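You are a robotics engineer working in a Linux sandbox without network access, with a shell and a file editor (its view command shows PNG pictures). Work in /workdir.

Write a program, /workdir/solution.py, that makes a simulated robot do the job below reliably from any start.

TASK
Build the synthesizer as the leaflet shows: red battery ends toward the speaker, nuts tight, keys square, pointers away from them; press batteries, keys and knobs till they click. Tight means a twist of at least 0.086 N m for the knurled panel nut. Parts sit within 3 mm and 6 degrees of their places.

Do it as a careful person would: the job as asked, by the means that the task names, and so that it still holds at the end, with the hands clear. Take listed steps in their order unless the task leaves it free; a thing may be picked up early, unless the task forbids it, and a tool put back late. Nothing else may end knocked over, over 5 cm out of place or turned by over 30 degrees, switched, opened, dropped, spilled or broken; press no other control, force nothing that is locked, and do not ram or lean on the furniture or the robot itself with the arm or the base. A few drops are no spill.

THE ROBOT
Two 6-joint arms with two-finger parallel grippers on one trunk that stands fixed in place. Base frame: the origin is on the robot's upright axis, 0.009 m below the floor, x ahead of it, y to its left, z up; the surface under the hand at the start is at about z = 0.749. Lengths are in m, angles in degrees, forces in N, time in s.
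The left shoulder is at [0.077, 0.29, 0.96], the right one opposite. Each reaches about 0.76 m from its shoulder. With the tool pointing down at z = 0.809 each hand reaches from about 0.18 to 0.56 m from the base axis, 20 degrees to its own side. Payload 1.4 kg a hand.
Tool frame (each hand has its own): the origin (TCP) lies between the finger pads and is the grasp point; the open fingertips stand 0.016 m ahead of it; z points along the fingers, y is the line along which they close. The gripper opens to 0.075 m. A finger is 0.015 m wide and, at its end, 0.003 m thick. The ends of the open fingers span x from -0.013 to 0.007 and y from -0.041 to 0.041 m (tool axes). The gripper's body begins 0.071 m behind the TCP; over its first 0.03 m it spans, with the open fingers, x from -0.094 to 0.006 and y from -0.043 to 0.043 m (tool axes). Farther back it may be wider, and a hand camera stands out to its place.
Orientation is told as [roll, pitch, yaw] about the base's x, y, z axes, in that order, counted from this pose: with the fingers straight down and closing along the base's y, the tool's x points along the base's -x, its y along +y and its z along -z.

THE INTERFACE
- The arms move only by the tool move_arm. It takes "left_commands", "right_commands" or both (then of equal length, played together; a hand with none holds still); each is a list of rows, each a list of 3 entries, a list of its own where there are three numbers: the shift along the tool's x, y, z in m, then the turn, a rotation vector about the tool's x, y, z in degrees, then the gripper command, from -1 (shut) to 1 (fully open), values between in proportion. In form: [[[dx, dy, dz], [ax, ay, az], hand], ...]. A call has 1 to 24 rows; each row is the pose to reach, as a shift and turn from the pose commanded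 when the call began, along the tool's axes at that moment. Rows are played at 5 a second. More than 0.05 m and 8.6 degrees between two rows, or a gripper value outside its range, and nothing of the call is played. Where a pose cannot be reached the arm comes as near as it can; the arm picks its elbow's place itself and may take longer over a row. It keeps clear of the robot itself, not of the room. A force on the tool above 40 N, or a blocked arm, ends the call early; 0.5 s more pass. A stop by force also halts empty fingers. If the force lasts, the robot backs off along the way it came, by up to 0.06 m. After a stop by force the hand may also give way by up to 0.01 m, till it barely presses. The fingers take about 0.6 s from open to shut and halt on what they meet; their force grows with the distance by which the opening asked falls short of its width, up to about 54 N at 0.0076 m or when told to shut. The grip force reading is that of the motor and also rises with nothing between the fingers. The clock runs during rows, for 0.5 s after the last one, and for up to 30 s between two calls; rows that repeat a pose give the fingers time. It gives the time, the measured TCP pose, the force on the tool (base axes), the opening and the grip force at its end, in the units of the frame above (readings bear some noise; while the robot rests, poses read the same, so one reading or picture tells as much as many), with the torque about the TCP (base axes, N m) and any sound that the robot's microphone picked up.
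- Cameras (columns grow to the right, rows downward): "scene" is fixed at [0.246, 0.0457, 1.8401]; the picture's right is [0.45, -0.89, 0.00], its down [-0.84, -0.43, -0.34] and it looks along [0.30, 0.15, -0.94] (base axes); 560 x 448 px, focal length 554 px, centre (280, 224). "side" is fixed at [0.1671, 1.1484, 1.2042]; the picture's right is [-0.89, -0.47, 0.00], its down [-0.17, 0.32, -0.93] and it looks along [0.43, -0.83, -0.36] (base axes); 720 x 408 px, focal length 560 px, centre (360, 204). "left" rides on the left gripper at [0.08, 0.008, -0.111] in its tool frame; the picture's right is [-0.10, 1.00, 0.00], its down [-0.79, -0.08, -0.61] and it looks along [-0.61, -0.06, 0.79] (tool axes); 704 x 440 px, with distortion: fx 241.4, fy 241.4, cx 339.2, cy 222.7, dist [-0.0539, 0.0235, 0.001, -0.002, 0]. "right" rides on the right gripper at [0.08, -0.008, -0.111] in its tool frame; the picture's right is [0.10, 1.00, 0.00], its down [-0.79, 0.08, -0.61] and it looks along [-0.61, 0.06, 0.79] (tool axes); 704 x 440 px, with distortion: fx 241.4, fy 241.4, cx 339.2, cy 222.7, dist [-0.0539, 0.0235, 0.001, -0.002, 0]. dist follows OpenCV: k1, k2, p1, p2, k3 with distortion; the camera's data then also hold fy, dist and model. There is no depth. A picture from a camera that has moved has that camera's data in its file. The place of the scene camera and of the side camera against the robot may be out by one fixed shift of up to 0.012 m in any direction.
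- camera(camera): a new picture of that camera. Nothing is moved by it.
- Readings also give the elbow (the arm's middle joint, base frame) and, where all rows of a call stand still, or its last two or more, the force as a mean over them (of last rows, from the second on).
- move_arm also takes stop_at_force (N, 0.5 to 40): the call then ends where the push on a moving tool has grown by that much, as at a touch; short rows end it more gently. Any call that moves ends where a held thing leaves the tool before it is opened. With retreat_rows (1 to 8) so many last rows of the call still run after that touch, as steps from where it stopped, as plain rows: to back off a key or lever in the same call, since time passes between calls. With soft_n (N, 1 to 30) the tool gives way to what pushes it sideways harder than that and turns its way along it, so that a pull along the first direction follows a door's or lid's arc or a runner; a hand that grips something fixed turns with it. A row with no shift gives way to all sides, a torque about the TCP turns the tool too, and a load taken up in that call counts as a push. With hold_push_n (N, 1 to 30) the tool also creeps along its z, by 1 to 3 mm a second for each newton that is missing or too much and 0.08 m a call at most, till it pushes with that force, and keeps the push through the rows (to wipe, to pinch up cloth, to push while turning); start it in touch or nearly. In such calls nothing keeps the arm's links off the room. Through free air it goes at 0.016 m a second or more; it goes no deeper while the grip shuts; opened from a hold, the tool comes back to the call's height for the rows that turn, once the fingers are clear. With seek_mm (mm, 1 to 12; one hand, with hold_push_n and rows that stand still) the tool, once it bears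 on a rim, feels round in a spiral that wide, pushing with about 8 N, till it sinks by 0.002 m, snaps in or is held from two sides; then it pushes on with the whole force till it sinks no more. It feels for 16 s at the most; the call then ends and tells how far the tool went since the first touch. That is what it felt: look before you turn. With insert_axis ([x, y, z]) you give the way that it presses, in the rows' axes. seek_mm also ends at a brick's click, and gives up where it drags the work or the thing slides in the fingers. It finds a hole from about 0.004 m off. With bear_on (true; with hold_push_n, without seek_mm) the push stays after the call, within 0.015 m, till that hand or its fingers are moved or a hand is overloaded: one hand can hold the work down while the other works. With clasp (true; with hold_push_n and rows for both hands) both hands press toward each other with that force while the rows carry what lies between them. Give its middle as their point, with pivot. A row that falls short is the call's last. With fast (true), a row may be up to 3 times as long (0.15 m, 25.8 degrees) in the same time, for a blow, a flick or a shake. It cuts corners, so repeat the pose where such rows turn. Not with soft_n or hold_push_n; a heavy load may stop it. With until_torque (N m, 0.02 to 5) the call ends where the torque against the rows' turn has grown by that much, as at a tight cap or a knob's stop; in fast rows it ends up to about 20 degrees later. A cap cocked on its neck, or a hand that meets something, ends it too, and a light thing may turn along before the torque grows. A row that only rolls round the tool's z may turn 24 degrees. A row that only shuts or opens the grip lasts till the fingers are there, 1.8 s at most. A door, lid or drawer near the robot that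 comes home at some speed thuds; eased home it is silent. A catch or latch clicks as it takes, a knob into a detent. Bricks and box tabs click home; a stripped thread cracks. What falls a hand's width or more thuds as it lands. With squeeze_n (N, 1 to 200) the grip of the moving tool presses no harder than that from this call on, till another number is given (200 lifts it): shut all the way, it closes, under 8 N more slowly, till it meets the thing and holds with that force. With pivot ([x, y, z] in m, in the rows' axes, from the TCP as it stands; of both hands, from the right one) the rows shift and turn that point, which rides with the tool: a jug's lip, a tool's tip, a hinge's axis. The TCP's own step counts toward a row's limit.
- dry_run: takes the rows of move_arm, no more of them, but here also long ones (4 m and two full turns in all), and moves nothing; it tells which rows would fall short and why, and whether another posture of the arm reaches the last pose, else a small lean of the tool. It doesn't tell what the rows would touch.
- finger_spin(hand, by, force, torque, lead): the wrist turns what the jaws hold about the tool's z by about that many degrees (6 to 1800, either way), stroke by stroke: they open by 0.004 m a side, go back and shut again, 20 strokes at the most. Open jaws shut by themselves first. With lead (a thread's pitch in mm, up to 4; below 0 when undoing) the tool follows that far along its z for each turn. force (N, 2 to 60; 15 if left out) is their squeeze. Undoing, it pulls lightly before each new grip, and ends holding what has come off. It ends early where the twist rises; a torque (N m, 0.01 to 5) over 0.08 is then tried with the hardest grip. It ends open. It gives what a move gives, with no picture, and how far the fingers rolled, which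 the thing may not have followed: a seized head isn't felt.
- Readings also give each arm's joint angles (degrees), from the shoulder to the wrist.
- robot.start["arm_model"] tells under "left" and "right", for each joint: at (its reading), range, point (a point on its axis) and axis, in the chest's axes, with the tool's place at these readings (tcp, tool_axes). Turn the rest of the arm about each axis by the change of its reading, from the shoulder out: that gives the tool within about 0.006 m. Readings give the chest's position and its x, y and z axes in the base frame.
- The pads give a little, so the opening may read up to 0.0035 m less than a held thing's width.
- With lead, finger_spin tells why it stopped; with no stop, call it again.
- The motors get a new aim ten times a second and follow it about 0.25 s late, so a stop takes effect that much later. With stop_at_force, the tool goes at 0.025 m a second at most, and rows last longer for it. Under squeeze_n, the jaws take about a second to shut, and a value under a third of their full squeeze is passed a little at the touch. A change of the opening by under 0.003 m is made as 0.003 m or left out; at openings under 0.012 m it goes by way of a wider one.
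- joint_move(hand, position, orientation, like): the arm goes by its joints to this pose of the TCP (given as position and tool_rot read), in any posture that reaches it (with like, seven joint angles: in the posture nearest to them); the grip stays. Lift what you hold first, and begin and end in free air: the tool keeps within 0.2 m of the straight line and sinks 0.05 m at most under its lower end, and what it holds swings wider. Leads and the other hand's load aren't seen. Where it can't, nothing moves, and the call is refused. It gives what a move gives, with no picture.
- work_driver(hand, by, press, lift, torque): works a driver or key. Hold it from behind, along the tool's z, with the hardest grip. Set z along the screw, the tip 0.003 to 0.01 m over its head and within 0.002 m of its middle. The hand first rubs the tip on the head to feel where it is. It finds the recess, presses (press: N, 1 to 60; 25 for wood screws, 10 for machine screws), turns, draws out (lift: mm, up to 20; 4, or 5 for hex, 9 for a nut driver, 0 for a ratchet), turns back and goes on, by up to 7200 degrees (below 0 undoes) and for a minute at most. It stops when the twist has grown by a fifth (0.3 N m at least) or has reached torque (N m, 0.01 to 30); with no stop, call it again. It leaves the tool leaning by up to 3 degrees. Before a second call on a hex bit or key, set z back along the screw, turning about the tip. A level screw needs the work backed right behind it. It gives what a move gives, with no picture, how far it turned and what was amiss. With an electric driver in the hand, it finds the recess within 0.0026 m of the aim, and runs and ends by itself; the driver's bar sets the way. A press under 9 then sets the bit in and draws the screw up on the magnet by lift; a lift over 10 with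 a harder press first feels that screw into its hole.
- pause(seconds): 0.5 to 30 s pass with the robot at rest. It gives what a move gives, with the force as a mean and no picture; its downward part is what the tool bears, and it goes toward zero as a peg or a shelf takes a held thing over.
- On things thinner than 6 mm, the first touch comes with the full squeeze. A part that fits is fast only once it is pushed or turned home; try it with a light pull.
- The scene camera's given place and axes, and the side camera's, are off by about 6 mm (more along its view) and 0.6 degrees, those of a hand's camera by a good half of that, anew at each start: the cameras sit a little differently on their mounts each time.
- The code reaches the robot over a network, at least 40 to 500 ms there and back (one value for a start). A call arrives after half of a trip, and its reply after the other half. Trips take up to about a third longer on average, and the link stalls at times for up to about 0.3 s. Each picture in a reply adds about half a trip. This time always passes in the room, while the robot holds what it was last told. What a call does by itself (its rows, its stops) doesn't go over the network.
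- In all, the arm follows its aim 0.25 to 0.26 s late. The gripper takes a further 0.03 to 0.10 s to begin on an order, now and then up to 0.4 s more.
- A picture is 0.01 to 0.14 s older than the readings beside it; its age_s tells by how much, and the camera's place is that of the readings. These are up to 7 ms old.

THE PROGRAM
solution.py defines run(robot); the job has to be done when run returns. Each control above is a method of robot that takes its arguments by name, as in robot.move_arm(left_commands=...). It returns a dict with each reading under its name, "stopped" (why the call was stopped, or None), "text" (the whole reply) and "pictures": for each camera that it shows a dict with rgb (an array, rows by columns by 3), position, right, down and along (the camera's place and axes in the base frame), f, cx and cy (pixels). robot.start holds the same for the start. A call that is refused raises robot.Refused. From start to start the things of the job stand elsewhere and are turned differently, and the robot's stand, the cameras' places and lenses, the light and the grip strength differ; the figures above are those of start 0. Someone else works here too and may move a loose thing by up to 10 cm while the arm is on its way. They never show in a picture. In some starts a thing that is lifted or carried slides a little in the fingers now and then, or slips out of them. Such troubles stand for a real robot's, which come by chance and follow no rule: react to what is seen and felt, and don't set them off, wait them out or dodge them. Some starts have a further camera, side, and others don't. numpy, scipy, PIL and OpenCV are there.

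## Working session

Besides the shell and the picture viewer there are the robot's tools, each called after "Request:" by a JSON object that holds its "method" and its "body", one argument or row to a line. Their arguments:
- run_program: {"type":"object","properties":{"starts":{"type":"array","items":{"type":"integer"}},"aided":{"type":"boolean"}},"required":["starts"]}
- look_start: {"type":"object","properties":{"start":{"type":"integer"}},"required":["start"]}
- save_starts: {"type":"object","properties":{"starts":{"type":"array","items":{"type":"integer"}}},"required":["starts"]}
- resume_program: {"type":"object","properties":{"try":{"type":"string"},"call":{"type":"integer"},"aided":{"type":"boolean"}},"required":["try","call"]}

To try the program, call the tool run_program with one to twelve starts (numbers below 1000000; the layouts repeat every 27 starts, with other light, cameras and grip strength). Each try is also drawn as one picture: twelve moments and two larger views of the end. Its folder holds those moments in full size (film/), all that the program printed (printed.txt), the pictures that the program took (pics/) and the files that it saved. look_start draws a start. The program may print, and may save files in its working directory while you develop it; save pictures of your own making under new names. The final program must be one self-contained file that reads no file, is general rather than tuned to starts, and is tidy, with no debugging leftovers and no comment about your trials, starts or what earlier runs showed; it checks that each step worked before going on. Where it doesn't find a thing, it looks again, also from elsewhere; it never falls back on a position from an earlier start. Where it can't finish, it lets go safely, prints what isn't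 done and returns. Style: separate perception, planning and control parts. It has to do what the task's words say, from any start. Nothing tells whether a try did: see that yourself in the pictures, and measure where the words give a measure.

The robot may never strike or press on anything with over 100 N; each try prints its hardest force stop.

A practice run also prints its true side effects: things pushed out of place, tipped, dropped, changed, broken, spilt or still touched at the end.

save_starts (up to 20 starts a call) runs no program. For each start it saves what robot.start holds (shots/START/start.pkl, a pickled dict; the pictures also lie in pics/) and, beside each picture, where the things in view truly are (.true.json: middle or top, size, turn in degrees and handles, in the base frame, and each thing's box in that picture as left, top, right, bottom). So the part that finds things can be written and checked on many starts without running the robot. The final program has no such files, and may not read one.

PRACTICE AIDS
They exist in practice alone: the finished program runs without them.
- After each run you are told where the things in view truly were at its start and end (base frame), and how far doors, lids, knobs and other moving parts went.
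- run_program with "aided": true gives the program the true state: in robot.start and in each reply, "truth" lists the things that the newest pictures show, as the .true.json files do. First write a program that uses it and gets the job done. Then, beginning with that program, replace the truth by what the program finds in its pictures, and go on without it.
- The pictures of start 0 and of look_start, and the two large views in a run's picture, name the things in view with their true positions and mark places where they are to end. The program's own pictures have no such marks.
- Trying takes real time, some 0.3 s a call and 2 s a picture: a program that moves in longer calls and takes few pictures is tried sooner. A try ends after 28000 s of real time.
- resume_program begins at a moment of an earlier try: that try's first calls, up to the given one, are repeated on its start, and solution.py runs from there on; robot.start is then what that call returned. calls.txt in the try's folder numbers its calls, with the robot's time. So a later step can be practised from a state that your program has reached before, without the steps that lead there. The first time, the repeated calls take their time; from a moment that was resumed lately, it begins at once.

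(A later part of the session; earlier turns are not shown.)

```bash
cd /workdir && wc -l parts/* dev/* && cat parts/a_geometry.py parts/b_shapes.py
```

```text
   166 parts/a_geometry.py
   216 parts/b_shapes.py
   366 parts/c_track.py
   106 parts/d_scene.py
   242 parts/e_find.py
   217 parts/f_plan.py
   181 parts/g_control.py
   443 parts/h_job.py
    54 dev/aid.py
    16 dev/e1.py
    37 dev/e2.py
    56 dev/e3.py
    25 dev/e4.py
    73 dev/job.py
    51 dev/log.py
  2249 total
"""Builds the synthesizer kit with two arms, guided by the hand cameras.

Parts of this file: geometry, shapes, perception, planning, control, the job.
Lengths are in mm and angles in degrees; poses are 4x4 matrices, and a twist
is a small change of pose (three mm, three radians).
"""
import functools
import itertools
from collections import namedtuple

import cv2
import numpy as np
from numpy.linalg import inv, norm
from scipy.linalg import block_diag
from scipy.spatial import ConvexHull
from scipy.spatial.transform import Rotation

# =============================================================================
# Geometry
# =============================================================================

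X, Y, Z = range(3)
UP = np.array([0.0, 0.0, 1.0])
FINGERS_DOWN = np.diag([-1.0, 1.0, -1.0, 1.0])


def pose(rotation, position=(0, 0, 0)):
    result = np.eye(4)
    result[:3, :3], result[:3, 3] = rotation, position
    return result


def shift(x=0.0, y=0.0, z=0.0):
    """A translation; arrays give a stack of them."""
    offset = np.stack(np.broadcast_arrays(x, y, z), -1)
    result = np.tile(np.eye(4), offset.shape[:-1] + (1, 1))
    result[..., :3, 3] = offset
    return result


def turn(axis, degrees):
    """A rotation about X, Y or Z; an array of angles gives a stack of them."""
    angle = np.radians(degrees)
    i, j = (axis + 1) % 3, (axis + 2) % 3
    result = np.tile(np.eye(4), np.shape(angle) + (1, 1))
    result[..., i, i] = result[..., j, j] = np.cos(angle)
    result[..., j, i], result[..., i, j] = np.sin(angle), -np.sin(angle)
    return result


def combine(*stacks):
    """All products of one pose from each stack."""
    result = np.eye(4)[None]
    for stack in stacks:
        result = (result[:, None] @ np.reshape(stack, (1, -1, 4, 4))).reshape(-1, 4, 4)
    return result


def carry(frame, points):
    """Points given in a frame (or in each of a stack), in that frame's parent."""
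    return np.atleast_2d(points) @ np.swapaxes(frame[..., :3, :3], -1, -2) + frame[..., None, :3, 3]


def unit(vectors):
    return vectors / np.maximum(norm(vectors, axis=-1, keepdims=True), 1e-12)


def moved(frame, twist):
    return frame @ pose(Rotation.from_rotvec(twist[3:]).as_matrix(), twist[:3])


def twist_between(first, second):
    change = inv(first) @ second
    return np.r_[change[:3, 3], Rotation.from_matrix(change[:3, :3]).as_rotvec()]


def adjoint(frame):
    """The matrix that takes a twist from a frame into its parent."""
    rotation, (x, y, z) = frame[:3, :3], frame[:3, 3]
    result = np.zeros((6, 6))
    result[:3, :3] = result[3:, 3:] = rotation
    result[:3, 3:] = np.array([[0, -z, y], [z, 0, -x], [-y, x, 0]]) @ rotation
    return result


def doubt(mm, degrees, frame=np.eye(4)):
    """Covariance of a frame's own twist, from deviations along its parent's axes."""
    axes = adjoint(pose(frame[:3, :3].T))
    return axes @ np.diag(np.r_[np.ones(3) * mm, np.radians(np.ones(3) * degrees)] ** 2) @ axes.T


def heading(vector):
    return np.degrees(np.arctan2(vector[..., Y], vector[..., X]))


def lean(frame):
    """Angle between a frame's z and its parent's."""
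    return np.degrees(np.arccos(np.clip(frame[..., Z, Z], -1, 1)))


def wrapped(degrees, period=360):
    return (degrees + period / 2) % period - period / 2


def aligned(frame, own, wanted):
    """The frame turned in place, the shortest way, so that direction own becomes wanted."""
    rotation = Rotation.align_vectors([wanted], [own])[0].as_matrix()
    return pose(rotation @ frame[:3, :3], frame[:3, 3])


def apart(first, second, reach):
    """How far apart two poses lie, seen from above, at that distance along their x."""
    ends = [[-reach, 0, 0], [reach, 0, 0]]
    return norm((carry(first, ends) - carry(second, ends))[..., :2], axis=-1).max(-1)


def flat_under(frame):
    """The level pose at height zero with the frame's place and heading."""
    return shift(*frame[:2, 3]) @ turn(Z, heading(frame[:3, X]))


SHOULDERS = {"left": np.array([60.0, 300.0, 960.0]), "right": np.array([60.0, -300.0, 960.0])}
JOINT_AXES = (Z, Y, Y, Y, X, Z)
LINKS = np.array([[0, 0, 0], [20, 0, 0], [0, 0, 264], [-60, 0, 245], [0, 0, 74], [0, 0, 0], [44, 0, 166.3]])
LINK_MASSES = np.array([0, 1.5, 1.0, 0.45, 0.4, 0.7])
LINK_CENTRES = np.array([[0, 0, 0], [0, 0, 130], [-50, 0, 120], [0, 0, 60], [0, 0, 20], [0, 0, 70]])


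def joint_frames(side, joints):
    """The frames of the six joints and, last, of the tool."""
    frame, frames = shift(*SHOULDERS[side]), []
    for link, axis, angle in zip(shift(*LINKS.T), JOINT_AXES + (Z,), [*joints, 0]):
        frame = frame @ link @ turn(axis, angle)
        frames.append(frame)
    return np.array(frames)


def joint_twists(frames):
    """Columns: the twist in the base frame for one radian of each joint."""
    axes = frames[range(6), :3, JOINT_AXES]
    return np.c_[np.cross(frames[:6, :3, 3], axes), axes].T


def gravity_torques(frames):
    """What the arm's own weight does to each joint, in N m."""
    weights = -9.81 * LINK_MASSES[:, None] * UP
    wrenches = np.c_[weights, np.cross(carry(frames[:6], LINK_CENTRES[:, None])[:, 0], weights)]
    return (joint_twists(frames).T * np.cumsum(wrenches[::-1], 0)[::-1]).sum(1) / 1000


def solve_joints(side, tool):
    """Joint angles for a tool pose or a stack of them; NaN where out of reach."""
    wrist = carry(tool, -LINKS[6])[..., 0, :] - SHOULDERS[side]
    swing = heading(wrist)
    local = turn(Z, -swing) @ tool
    pitch = np.arctan2(local[..., X, Z], local[..., Z, Z]) % (2 * np.pi)
    out = norm(wrist[..., :2], axis=-1) - LINKS[1, X] - LINKS[4, Z] * np.sin(pitch)
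    up = wrist[..., Z] - LINKS[4, Z] * np.cos(pitch)
    upper, fore = norm(LINKS[2]), norm(LINKS[3])
    cosine = (out ** 2 + up ** 2 - upper ** 2 - fore ** 2) / (2 * upper * fore)
    bend = np.arccos(np.where(abs(cosine) <= 1, cosine, np.nan))
    shoulder = np.arctan2(out, up) - np.arctan2(fore * np.sin(bend), upper + fore * cosine)
    elbow = bend + np.arctan2(-LINKS[3, X], LINKS[3, Z])
    sideways = -np.arcsin(np.clip(local[..., Y, Z], -1, 1))
    roll = np.arctan2(local[..., Y, X], local[..., Y, Y])
    return np.degrees(np.stack([np.radians(swing), shoulder, elbow, pitch - shoulder - elbow, sideways, roll], -1))
# =============================================================================
# Shapes: the kit, the trays and the gripper as sets of convex solids
# =============================================================================

COLOURS = {
    "wood": (120, 78, 60), "black": (45, 45, 48), "white": (235, 235, 230), "red": (200, 58, 50),
    "yellow": (215, 190, 45), "green": (65, 145, 76), "blue": (55, 90, 185), "teal": (72, 168, 133),
    "slate": (60, 60, 66), "pale": (190, 190, 185), "pine": (225, 200, 160), "felt": (119, 115, 112),
    "rubber": (20, 20, 20), None: (np.nan,) * 3}


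class Solid:
    """The convex hull of points. Its silhouette shows in pictures, with creases also its sharp edges."""

    def __init__(self, points, colour=None, creases=False, weight=1.0):
        self.points = np.array(points, float)
        self.colour = colour
        hull = ConvexHull(self.points)
        planes = hull.equations
        self.planes = planes[np.unique(planes.round(3) + 0.0, axis=0, return_index=True)[1]]
        pairs = np.c_[np.repeat(np.arange(len(planes)), 3), hull.neighbors.ravel()]
        corners = np.stack([np.roll(hull.simplices, k, 1) for k in (-1, -2)], -1).reshape(-1, 2)
        cosine = planes[pairs, :3].prod(1).sum(1)
        keep = (pairs[:, 0] < pairs[:, 1]) & (cosine < 0.9999) & (weight > 0)
        if np.ptp(self.points[:, Z]) < 0.4:
            keep &= (planes[pairs, Z] > 0.99).any(1)
            creases = True
        self.edges, self.sides = self.points[corners[keep]], planes[pairs[keep]]
        self.sharp = (cosine[keep] < 0.6) & creases
        self.weights = np.full(keep.sum(), weight)

    def hit(self, eye, rays):
        """How many ray lengths from the eye each ray enters; inf where it misses."""
        slope = rays @ self.planes[:, :3].T + 1e-12
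        reach = -(self.planes[:, :3] @ eye + self.planes[:, 3]) / slope
        enter = np.where(slope < 0, reach, -np.inf).max(1)
        leave = np.where(slope > 0, reach, np.inf).min(1)
        return np.where((enter > 0) & (enter < leave), enter, np.inf)


def in_bounds(points, cloud, margin):
    return ((points > cloud.min(0) - margin) & (points < cloud.max(0) + margin)).all(1)


class Shape:
    def __init__(self, solids):
        self.solids = solids
        self.points, self.edges, self.sides, self.sharp, self.weights = (
            np.concatenate([getattr(solid, field) for solid in solids])
            for field in ("points", "edges", "sides", "sharp", "weights"))
        self.centres = np.array([solid.points.mean(0) for solid in solids])
        self.radii = np.array([norm(s.points - c, axis=1).max() for s, c in zip(solids, self.centres)])
        self.radius = norm(self.points, axis=1).max()

    def cast(self, eye, rays, depth, colour):
        """Enters into depth and colour where this shape is the nearest that the rays meet."""
        towards = self.centres - eye
        near = (towards @ unit(rays).T) ** 2 > ((towards ** 2).sum(1) - self.radii ** 2)[:, None]
        for index in np.flatnonzero(near.any(1)):
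            which = np.flatnonzero(near[index])
            reach = self.solids[index].hit(eye, rays[which])
            nearer = reach < depth[which]
            depth[which[nearer]] = reach[nearer]
            colour[which[nearer]] = COLOURS[self.solids[index].colour]

    def distance(self, points, most):
        """About how far each point lies outside the shape, up to most; below zero inside it."""
        result = np.full(len(points), float(most))
        near = np.flatnonzero(in_bounds(points, self.points, most))
        nearby = points[near]
        for solid in self.solids if len(near) else []:
            which = near[in_bounds(nearby, solid.points, most)]
            result[which] = np.minimum(result[which], (points[which] @ solid.planes[:, :3].T + solid.planes[:, 3]).max(1))
        return result


def block(x, y, length, width, bottom, top, colour=None, bevel=0.0, **style):
    half = np.array([length, width, top - bottom]) / 2
    corners = np.array(list(itertools.product((-1, 1), repeat=3)))
    points = np.vstack([corners * (half - bevel * (1 - axis)) for axis in np.eye(3)])
    return Solid(points + [x, y, (top + bottom) / 2], colour, **style)


def lathe(x, y, profile, colour=None, facets=20, **style):
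    """An upright round solid from (radius, height) pairs."""
    circle = turn(Z, np.arange(facets) * 360 / facets)[:, :3, X] * 1.008
    return Solid(np.vstack([circle * radius + [x, y, z] for radius, z in profile]), colour, **style)


def drum(x, y, radius, bottom, top, colour=None, **style):
    return lathe(x, y, [(radius, bottom), (radius, top)], colour, **style)


STUDS = (-118, 118)
HOLDERS = (-70, -8)
SPEAKER_RING = 68
KEY_PLACES = [(x, -14) for x in (-80, -40, 0, 40, 80)]
KNOB_PLACES = {"red": (-60, 13), "yellow": (-20, 13), "green": (20, 13), "blue": (60, 13)}
TRAY_HEIGHT = 8
PANEL_REST = (93.6, 0, 18)

# Where the parts belong in the plinth's frame, in the leaflet's order.
SEATS = [*shift(HOLDERS, 0, 28.7), shift(SPEAKER_RING, 0, 28.2), shift(z=42.3), shift(z=51.7), *shift(STUDS, 0, 61.2),
         *(shift(x, y, 63.2) for x, y in [*KNOB_PLACES.values(), *KEY_PLACES])]
SYMMETRIES = {"battery": turn(X, range(-30, 31, 10)), "speaker": turn(Z, range(0, 360, 15)),
              "nut": turn(Z, range(0, 360, 15)), "key": turn(Z, range(0, 360, 90))}
# Heights over a seat: at which a part touches nothing yet, and below which it has entered.
CLEAR_OF_SEAT = {"battery": 16, "speaker": 12, "board": 28, "panel": 20, "nut": 16, "knob": 17, "key": 15}
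SUNK_IN = {"battery": 7.5, "speaker": 3, "board": 5, "panel": 5.5, "nut": 7.5, "knob": 7.5, "key": 6}
CLICKING = ("battery", "knob", "key")
NUT_PITCH, NUT_TRAVEL, NUT_TWIST, STROKE = 0.7, 5, 0.15, 94


def plinth_shape():
    solids = [block(0, 0, 260, 79.5, 0.5, 18, "wood", bevel=2, weight=0.5),
              drum(SPEAKER_RING, 0, 14.9, 18, 22.3, "black"), drum(SPEAKER_RING, 0, 12.4, 22.3, 22.35, weight=0.3)]
    for x in STUDS:
        solids += [drum(x, 0, 5.4, 18, 41.5, facets=6), lathe(x, 0, [(2.35, 41.5), (2.35, 64.3), (1.3, 65.3)])]
    for x in HOLDERS:
        solids += [block(x, -25, 55.6, 14.5, 18, 18.1, "white"), block(x - 19.2, -25, 9.4, 2.4, 18, 18.2, "black"),
                   block(x + 19.2, -25, 9.4, 2.4, 18, 18.2, "red"), block(x + 19.2, -25, 2.4, 9.4, 18, 18.2, "red"),
                   block(x, 0, 55.6, 16.8, 18, 20.4, "black")]
        solids += [block(x + along, y, 5.8, 2.7, 18, 29.3, "black") for along in (-17, 17) for y in (-9.1, 9.1)]
        solids += [block(x + along, 0, 2.5, 9.3, 18, 32.3) for along in (-27.6, 27.6)]
    return Shape(solids)


def board_shape():
    solids = [block(0, 0, 252, 58, 0, 1.8, "green", weight=0.6)]
    for x in STUDS:
        solids += [drum(x, 0, 5.9, 1.8, 9.3, creases=True), drum(x, 0, 2.8, 9.3, 9.35)]
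    for x, y in KEY_PLACES:
        solids += [block(x, y, 13.6, 13.6, 1.8, 9, "black"), lathe(x, y, [(3, 9), (3, 21.9), (1.5, 23.4)], "pale")]
    for x, y in KNOB_PLACES.values():
        solids += [block(x, y, 12.5, 12.5, 1.8, 8.8, "blue"), lathe(x, y, [(2.9, 8.8), (2.9, 22.7), (1.5, 24.1)])]
    return Shape(solids)


def panel_shape():
    solids = [block(0, 0, 251.9, 57.9, 0, 3, "slate", weight=0.6)]
    solids += [drum(x, 0, 2.75, 3, 3.05) for x in STUDS] + [drum(x, y, 4.2, 3, 3.05) for x, y in KEY_PLACES]
    for colour, (x, y) in KNOB_PLACES.items():
        solids += [drum(x, y, 12.7, 3, 3.03, colour), drum(x, y, 9.7, 3, 3.06, "slate"), drum(x, y, 4.2, 3, 3.1)]
    return Shape(solids)


def battery_shape():
    """It lies along x, the red end ahead."""
    standing = [drum(0, 0, 7.1, -25, 12.3, "teal"), lathe(0, 0, [(7.1, 12.3), (7.1, 22.8), (6, 23.8)], "red")]
    return Shape([Solid(carry(turn(Y, 90), solid.points), solid.colour) for solid in standing])


def speaker_shape():
    return Shape([drum(0, 0, 11, -10, 1), drum(0, 0, 20, 1, 10), drum(0, 0, 17.5, 10, 10.05, "black")])


def nut_shape():
    """The knurled head, the collar under it and both ends of the bore."""
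    return Shape([drum(0, 0, 8.25, -2.4, 6.3, creases=True), drum(0, 0, 5, -6.5, -2.4), drum(0, 0, 2.5, -6.55, -6.1),
                  drum(0, 0, 5, 6.3, 6.32, "pale", weight=0), drum(0, 0, 2.5, 6.3, 6.35, "black", weight=2.5)])


def key_shape():
    corners = [drum(x, y, 1.8, -4.3, 6.5, facets=12).points for x in (-7, 7) for y in (-7, 7)]
    return Shape([Solid(np.vstack(corners), "white", creases=True), drum(0, 0, 5, -6.5, -4.3, "white", weight=0)])


def knob_shape(colour):
    """The body, and on it the pointer along y."""
    return Shape([lathe(0, 0, [(8.9, -8.1), (8.35, 8.2)], colour, creases=True),
                  block(0, 4.1, 2.7, 8.4, 8.3, 8.45, "black" if colour == "yellow" else "white", weight=2)])


def tray_shape(side):
    """Its felt floor and the wooden rests for the parts."""
    floor, pine = TRAY_HEIGHT, {"colour": "pine", "weight": 0.5}
    solids = [block(0, 0, 273, 260.5, 0, floor, creases=True, weight=0.3),
              block(0, 0, 264, 251, floor, floor + 0.05, "felt", weight=0.3)]
    if side == "right":
        return Shape(solids + [block(PANEL_REST[X], y, 48, 6.7, floor, PANEL_REST[Z], **pine) for y in (-100.7, 100.7)])
    solids += [block(49, y, 41, 7.2, floor, 18, **pine) for y in (-75.5, 75.5)]
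    solids += [drum(-60.2, -90.5, 16.8, floor, 11.7, **pine), drum(-60.2, -90.5, 11.7, 11.7, 11.75, weight=0.5)]
    for y in (78.7, -7.1):
        solids += [block(-85.1, y, 11, 44, floor, 10.8, **pine)]
        solids += [block(-85.1 + a, y + b, 3, 6, floor, 18.3, **pine) for a in (-9, 9) for b in (-17, 17)]
    return Shape(solids)


# A finger from tip to root: z, front x, back x, inner y and outer y from the pad's plane.
FINGER = np.array([[14, 5.6, -5, 0, 2.7], [-12, 5.3, -27.8, 0.5, 7.5],
                   [-51.4, 5.9, -65, 3.9, 23.1], [-66, 5.7, -65, 2.8, 23.6]])
FINGERTIP = 14.5


@functools.cache
def finger_shape(opening):
    def section(index, sign):
        z, front, back, inner, outer = FINGER[index]
        return [(x, sign * (opening / 2 + y), z)
                for x, y in ((front, inner), (back, inner), (front, outer), (back, 0.7 * outer))]
    solids = [Solid(section(k, sign) + section(k + 1, sign), "rubber", weight=k < 2)
              for sign in (-1, 1) for k in range(3)]
    return Shape(solids + [block(-44, 0, 100, 100, -95, -64, "rubber", weight=0),
                           drum(-44, 0, 35, -260, -95, "rubber", facets=8, weight=0)])


def hand_points(openings):
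    """Points all over the gripper and its camera for each opening, and the room that each point should keep."""
    heights = np.array([FINGERTIP, 12, 9, 5, 0, -6, -13, -22, -33, -46])
    front, back, inner, outer = (np.interp(-heights, -FINGER[:, 0], column) for column in FINGER.T[1:])
    edges = ((front, inner), (back, inner), (front, outer), (back, 0.7 * outer), ((front + back) / 2, 0.9 * outer))
    finger = np.vstack([np.c_[x, y, heights] for x, y in edges]) + np.multiply.outer(openings, [[0, 0.5, 0]])
    rest = np.array([*itertools.product((-94, -65, 6), (-43, 0, 43), [-71]), (55, 0, -118),
                     *itertools.product((74, 102), (-20, 0, 20), [-108])])
    points = np.concatenate([finger, finger * [1, -1, 1], np.broadcast_to(rest, finger.shape[:-2] + rest.shape)], -2)
    return points, 0.03 * (FINGERTIP - points[..., Z])
```

```bash
cd /workdir && cat parts/c_track.py
```

```text
# =============================================================================
# Perception 1: fitting a shape's edges to a picture
# =============================================================================

class Picture:
    """A camera's picture and its lens. Points are given in the camera's frame."""

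    def __init__(self, data):
        self.rgb = data["rgb"]
        self.size = np.array(self.rgb.shape[1::-1])
        self.focal, self.centre = data["f"], np.array([data["cx"], data["cy"]])
        self.distortion = np.array(data.get("dist", np.zeros(5)), float)
        axes = Rotation.from_matrix(np.transpose([data["right"], data["down"], data["along"]]))
        self.reported = pose(axes.as_matrix(), np.multiply(data["position"], 1000))
        self.covered = np.zeros(self.rgb.shape[:2], np.uint8)
        self.smooth = cv2.GaussianBlur(self.rgb.astype(np.float32), (0, 0), 0.7)
        self.blurs = {}

    def project(self, points):
        x, y = np.moveaxis(points[..., :2] / np.maximum(points[..., 2:], 1), -1, 0)
        k1, k2, p1, p2, k3 = self.distortion
        r = np.minimum(x * x + y * y, 6)
        gain = 1 + r * (k1 + r * (k2 + r * k3)) + np.clip(2 * (p1 * y + p2 * x), -0.1, 0.1)
        return np.stack([x * gain + p2 * r, y * gain + p1 * r], -1) * self.focal + self.centre

    def rays(self, pixels):
        flat = (np.reshape(pixels, (-1, 1, 2)) - self.centre) / self.focal
        return np.c_[cv2.undistortPoints(flat, np.eye(3), self.distortion)[:, 0], np.ones(len(flat))]

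    def sample(self, pixels, image=None):
        """Colours at a two-dimensional array of pixel positions."""
        return cv2.remap(self.smooth if image is None else image, pixels.astype(np.float32), None,
                         cv2.INTER_LINEAR, borderMode=cv2.BORDER_REPLICATE)

    def log_blur(self, pixels):
        if pixels not in self.blurs:
            self.blurs[pixels] = cv2.GaussianBlur(cv2.log(self.smooth + 25), (0, 0), pixels)
        return self.blurs[pixels]

    def shows(self, points):
        pixels = self.project(points)
        inside = (points[..., Z] > 20) & (pixels > 3).all(-1) & (pixels < self.size - 4).all(-1)
        column, row = pixels[inside].astype(int).T
        inside[inside] = self.covered[row, column] == 0
        return inside

    def cover(self, shape, view):
        """Marks where the camera's own gripper hides the view."""
        for solid in shape.solids:
            points = carry(view, solid.points)
            if points[:, Z].min() > 5:
                between = (points[:, None] + points[None]).reshape(-1, 3) / 2
                cv2.fillConvexPoly(self.covered, cv2.convexHull(self.project(between).round().astype(np.int32)), 1)
        self.covered[int(0.7 * self.size[1]):] = 1
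        self.covered = cv2.dilate(self.covered, np.ones((5, 5), np.uint8))


def trace(placed, rays):
    """Depth and colour that rays from the camera meet among (shape, view) pairs."""
    depth, colour = np.full(len(rays), np.inf), np.full((len(rays), 3), np.nan)
    directions = unit(rays)
    for shape, view in placed:
        middle = view[:3, 3]
        if (directions @ middle).max() ** 2 > middle @ middle - shape.radius ** 2:
            shape.cast(-middle @ view[:3, :3], rays @ view[:3, :3], depth, colour)
    return depth, colour


class Outline:
    """Points on those edges of a shape that a picture should show, view being its pose in the camera."""
    FEWEST = 8

    def __init__(self, picture, shape, view, others, spacing):
        self.picture = picture
        first, second = (shape.sides @ inv(view)[:, 3] > 0).T
        shown = (first != second) | (first & second & shape.sharp)
        edges = shape.edges[shown]
        ends = np.clip(picture.project(carry(view, edges)), -300, 1000)
        counts = norm(ends[:, 0] - ends[:, 1], axis=1) * shape.weights[shown] / spacing
        run = np.r_[0, np.cumsum(counts)]
        marks = np.arange(0.5, run[-1])
        index = np.searchsorted(run, marks) - 1
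        along = edges[index, 1] - edges[index, 0]
        self.points = edges[index, 0] + along * ((marks - run[index]) / counts[index])[:, None]
        self.along, self.contrast = unit(along), np.zeros_like(along)
        self.keep(picture.shows(carry(view, self.points)))
        if len(self.points):
            self.drop_hidden(view, [(shape, view)] + others)
        self.share = len(self.points) / max(len(marks), 1)
        self.usable = len(self.points) >= self.FEWEST

    def keep(self, which):
        self.points, self.along, self.contrast = self.points[which], self.along[which], self.contrast[which]

    def drop_hidden(self, view, placed):
        """Also notes which way the colour should change across each edge, where that is known."""
        pixels, normals = self.in_picture(view)
        beside = self.picture.rays([pixels - 0.8 * normals, pixels + 0.8 * normals])
        depth, colour = trace(placed, np.vstack([carry(view, self.points), beside]))
        _, before, after = np.split(colour, 3)
        dark_before, dark_after = (side[:, 0] == COLOURS["rubber"][0] for side in (before, after))
        change = np.nan_to_num(after - before)
        hue = change - 0.8 * change.mean(1, keepdims=True)
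        on_felt = (before[:, :1] == COLOURS["felt"][0]) | (after[:, :1] == COLOURS["felt"][0])
        change = np.where((norm(hue, axis=1, keepdims=True) > 55) | on_felt, hue, change)
        change += 200.0 * (dark_before * 1 - dark_after)[:, None]
        self.contrast = unit(change) * (norm(change, axis=1, keepdims=True) > 50)
        self.keep((depth[:len(pixels)] > 0.997) & ~(dark_before & dark_after))

    def in_picture(self, view):
        pixels, ahead = self.picture.project(carry(view, [self.points, self.points + 0.1 * self.along]))
        return pixels, unit(ahead - pixels)[:, ::-1] * [1, -1]

    def motion(self, view, directions):
        """How far each point moves along a direction in the picture, for each part of a twist."""
        points = carry(view, self.points)
        pull = np.c_[directions, -(directions * points[:, :2]).sum(1) / points[:, Z]]
        pull = pull * self.picture.focal / points[:, 2:] @ view[:3, :3]
        return np.c_[pull, np.cross(self.points, pull)]

    def match(self, view, span):
        """The likeliest edge within span pixels of each point: its place, normal, strength and darker side."""
        pixels, normals = self.in_picture(view)
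        steps = np.arange(-span - 1.5, span + 1.6, 0.5)
        line = pixels[:, None] + normals[:, None] * steps[:, None]
        profile = sum(self.picture.sample(line + normals[:, None, ::-1] * [k, -k]) for k in (-1, 0, 1)) / 3
        change = profile[:, 2:] - profile[:, :-2]
        slope = norm(change, axis=2)
        middle, steps = slope[:, 1:-1], steps[2:-2]
        peak = (middle >= slope[:, 2:]) & (middle > slope[:, :-2]) & (middle > 4)
        peak &= (change[:, 1:-1] * self.contrast[:, None]).sum(2) >= 0.3 * middle * self.contrast.any(1)[:, None]
        relative = (middle / (profile[:, 2:-2].mean(2) + 25)) ** 2
        strength = peak * relative / (relative + 0.01)
        best = (strength * np.exp(-0.85 * (steps / span) ** 2)).argmax(1)
        rows = np.arange(len(best))
        low, top, high = (slope[rows, best + k] for k in range(3))
        offset = steps[best] + 0.25 * np.clip((low - high) / np.minimum(low - 2 * top + high, -1e-6), -1, 1)
        darker = np.tanh((profile[rows, best] - profile[rows, best + 4]).mean(1) / 40)
        return pixels + normals * offset[:, None], normals, strength[rows, best], darker


def likeness(picture, shape, view, others):
    """The share of a shape's visible area that has about the hue it should have."""
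    grid = np.mgrid[-1:1:13j, -1:1:13j, :1].reshape(3, -1).T
    rays = view[:3, 3] + 0.8 * shape.radius * grid
    depth, colour = trace([(shape, view)], rays)
    shown = (depth < trace(others, rays)[0]) & picture.shows(rays)
    if not shown.any():
        return 0
    seen, wanted = np.log([picture.sample(picture.project(rays[None, shown]))[0] + 25, np.nan_to_num(colour[shown]) + 25])
    seen, wanted = seen - seen.mean(1, keepdims=True), wanted - wanted.mean(1, keepdims=True)
    along = (seen * unit(wanted)).sum(1)
    return np.where(norm(wanted, axis=1) < 0.2, norm(seen, axis=1) < 0.3,
                    (along > 0.85 * norm(seen, axis=1)) & (along > 0.3 * norm(wanted, axis=1))).mean()


Fit = namedtuple("Fit", "score view share information pull")
USUAL_SPILL, SPILL_DOUBT = 0.2, 0.3


def refine(picture, shape, others, expected, spread, view):
    """Moves a view till the shape's edges lie on the picture's, held to the expected view by its spread.

    Light spills over edges toward their darker side; by how many pixels is fitted along with the view.
    """
    spacing = np.clip(shape.radius * picture.focal / norm(view[:3, 3]) / 12, 1.2, 3)
    stiffness, spill = block_diag(inv(spread + doubt(0.3, 0.1)), SPILL_DOUBT ** -2), USUAL_SPILL
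    for spans in ((3.5, 2.5), (2, 2)):
        outline = Outline(picture, shape, view, others, spacing)
        if not outline.usable:
            return Fit(0, view, 0, None, None)
        trust = 12 / (1 + len(outline.points) / 40)
        for span in spans:
            found, normals, strength, darker = outline.match(view, span)
            motion = np.c_[outline.motion(view, normals), darker]
            for _ in range(3):
                miss = ((found - picture.project(carry(view, outline.points))) * normals).sum(1) - spill * darker
                weighted = motion.T * trust * strength / (1 + (miss / (0.4 * span)) ** 2) ** 2
                information, pull = weighted @ motion, weighted @ miss
                strayed = np.r_[twist_between(expected, view), spill - USUAL_SPILL]
                step = np.linalg.solve(information + stiffness, pull - stiffness @ strayed)
                view, spill = moved(view, step[:6]), spill + step[6]
    pull -= information @ step
    information -= np.outer(information[6], information[6]) / (information + stiffness)[6, 6]
    refine.spill = spill
    return Fit((strength * np.exp(-0.8 * miss ** 2)).mean(), view, outline.share, information[:6, :6], pull[:6])


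def likely_views(picture, shape, others, expected, spread):
    """A coarse-to-fine random search for the few views, within the spread, that lie best on edges."""
    outline = Outline(picture, shape, expected, others, 2)
    if not outline.usable:
        return [expected]
    random = np.random.default_rng(len(outline.points))
    outline.keep(random.permutation(len(outline.points))[:160])
    pixels, normals = (a.astype(np.float32) for a in outline.in_picture(expected))
    root = np.linalg.cholesky(spread + doubt(0.1, 0.01))
    motion = np.stack([outline.motion(expected, normals * 0 + axis) for axis in np.eye(2)], 1).reshape(-1, 6) @ root
    metric = motion.T @ motion / len(pixels)
    reach = np.sqrt(np.trace(metric))
    if reach < 1.5:
        return [expected]
    guesses = np.vstack([np.zeros(6), 1.3 * random.normal(size=(int(min(100 * reach, 1500)), 6))])
    known, contrast = outline.contrast.any(1), outline.contrast.astype(np.float32)
    for blur in np.repeat([b for b in (3.5, 2.4, 1.6) if b < reach / 4] + [1.0], 2):
        image = picture.log_blur(blur)
        places = pixels + (guesses @ motion.T).astype(np.float32).reshape(len(guesses), -1, 2)
        across = normals * np.float32(blur)
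        change = picture.sample(places + across, image) - picture.sample(places - across, image)
        slope = np.where(known, np.einsum("ijk,jk->ij", change, contrast).clip(0),
                         np.sqrt(np.einsum("ijk,ijk->ij", change, change)))
        merit = (slope / (slope + 0.25)).mean(1) - 0.001 * (guesses ** 2).sum(1)
        best = guesses[np.argsort(-merit)[:int(np.clip(2 * reach, 8, 30))]]
        jitter = np.linalg.cholesky(inv(2 * np.eye(6) + 0.75 * metric / blur ** 2))
        guesses = np.vstack([best, np.repeat(best, 20, 0) + random.normal(size=(20 * len(best), 6)) @ jitter.T])
    distinct = []
    for guess in best:
        if all((guess - other) @ metric @ (guess - other) > 6 for other in distinct):
            distinct.append(guess)
    return [moved(expected, root @ guess) for guess in distinct[:3]]


def locate(picture, shape, others, expected, spread):
    fits = [refine(picture, shape, others, expected, spread, view)
            for view in likely_views(picture, shape, others, expected, spread)]
    return max(fits, key=lambda fit: fit.score)


# =============================================================================
# Perception 2: one Kalman filter over the arms' errors and all poses
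# =============================================================================

class Belief:
    """The joint covariance of members that each own some slots and can be corrected."""

    def __init__(self):
        self.covariance = np.zeros((0, 0))
        self.members = []

    def enrol(self, member, covariance):
        size = len(self.covariance)
        self.covariance = np.pad(self.covariance, (0, len(covariance)))
        self.covariance[size:, size:] = covariance
        self.members.append(member)
        return slice(size, size + len(covariance))

    def fade(self, slots, memory, noise):
        """Keeps that share of the errors in these slots and adds fresh ones."""
        self.covariance[slots] *= np.reshape(memory, (-1, 1))
        self.covariance[:, slots] *= memory
        self.covariance[slots, slots] += noise

    def expect(self, camera, body):
        """A body's view in a camera, how it depends on the slots, and its spread."""
        place = body.pose
        sensitivity = adjoint(inv(place)) @ (body.sensitivity() - camera.sensitivity())
        return inv(camera.pose) @ place, sensitivity, sensitivity @ self.covariance @ sensitivity.T

    def surprise(self, camera, body, fit):
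        """By how many standard deviations a fit differs from what was expected."""
        view, _, spread = self.expect(camera, body)
        spread = spread + doubt(0.7, 0.35)
        push = np.linalg.solve(np.eye(6) + fit.information @ spread,
                               fit.information @ twist_between(view, fit.view) + fit.pull)
        return np.sqrt(push @ spread @ push)

    def fuse(self, camera, body, fit):
        total = np.zeros(len(self.covariance))
        for _ in range(3):
            view, sensitivity, spread = self.expect(camera, body)
            gain = self.covariance @ sensitivity.T @ inv(np.eye(6) + fit.information @ spread)
            step = gain @ (fit.information @ (sensitivity @ total - twist_between(fit.view, view)) + fit.pull) - total
            for member in self.members:
                member.correct(step[member.slots])
            total += step
            if abs(step).max() < 1:
                break
        shrunk = self.covariance - gain @ fit.information @ (sensitivity @ self.covariance)
        self.covariance = (shrunk + shrunk.T) / 2


class Body:
    """A thing with a pose in its parent, which is an arm, another body or None."""

    def __init__(self, belief, name, shape=None):
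        self.belief, self.name, self.shape = belief, name, shape
        self.kind = name.split()[-1]
        self.parent, self.local = None, np.eye(4)
        self.slots = belief.enrol(self, np.zeros((6, 6)))

    def put(self, parent, local, spread):
        self.parent, self.local = parent, local
        self.belief.fade(self.slots, 0, spread)
        return self

    def loosen(self, spread):
        self.belief.fade(self.slots, 1, spread)

    def correct(self, step):
        if step.any():
            self.local = moved(self.local, step)

    @property
    def pose(self):
        return self.local if self.parent is None else self.parent.pose @ self.local

    def sensitivity(self):
        result = np.zeros((6, len(self.belief.covariance))) if self.parent is None else self.parent.sensitivity()
        result[:, self.slots] = adjoint(self.pose)
        return result


class ArmModel:
    """Where a tool truly is, reckoned from the left shoulder: the arm sits askew, its joints are off their readings."""
    MOUNT_PITCH = -0.9
    MOUNT_DOUBT = {"left": (0, (0.3, 0.5, 0)), "right": ((9, 6, 6), (0.3, 0.5, 0.5))}
    OFFSET_DOUBT = (0.3, 0.4, 0.5, 2.2, 2, 2.5)
    SAG = np.array([0, 0.06, 0.05, 0.2, 0, 0])
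    PLAY = np.array([0, 0, 0, 0.11, 0.17, 0])
    WANDER = np.array([0.15, 0.08, 0.08, 0.15, 0.2, 0.15])

    def __init__(self, belief, side):
        self.belief, self.side = belief, side
        self.mount = Body(belief, "mount").put(None, shift(*SHOULDERS[side]) @ turn(Y, self.MOUNT_PITCH),
                                               doubt(*self.MOUNT_DOUBT[side]))
        self.errors = np.zeros((2, 6))
        self.slots = belief.enrol(self, np.diag(np.r_[self.OFFSET_DOUBT, self.WANDER] ** 2))
        self.reading, self.opening = np.zeros(6), 0.0
        self.sag = self.frames = None
        self.read(self.reading, self.opening)

    def read(self, joints, opening):
        """New readings. The more the joints have moved, the less is known of their wander."""
        travel = abs(joints - self.reading)
        memory = np.exp(-travel - travel.max() / 10)
        self.belief.fade(slice(self.slots.stop - 6, self.slots.stop), memory,
                         np.diag((1 - memory ** 2) * self.WANDER ** 2))
        self.errors[1] *= memory
        self.reading, self.opening, self.sag = joints, opening, self.sag_at(joints)
        self.correct(np.zeros(12))

    def sag_at(self, joints):
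        torques = gravity_torques(joint_frames(self.side, joints))
        return self.SAG * torques + self.PLAY * np.tanh(torques / 0.05)

    def correct(self, step):
        self.errors += step.reshape(2, 6)
        self.frames = joint_frames(self.side, self.reading + self.errors.sum(0) + self.sag)

    @property
    def askew(self):
        return self.mount.pose @ shift(*-SHOULDERS[self.side])

    @property
    def pose(self):
        return self.askew @ self.frames[-1]

    def sensitivity(self):
        result = self.mount.sensitivity()
        result[:, self.slots] = np.tile(np.radians(joint_twists(self.askew @ self.frames)), 2)
        return result

    def reading_for(self, tool):
        """The joint readings at which the tool truly has this pose; roughly, for a stack of poses."""
        joints = solve_joints(self.side, inv(self.askew) @ tool) - self.errors.sum(0)
        return joints - (self.sag_at(joints) if joints.ndim == 1 else self.sag)
```

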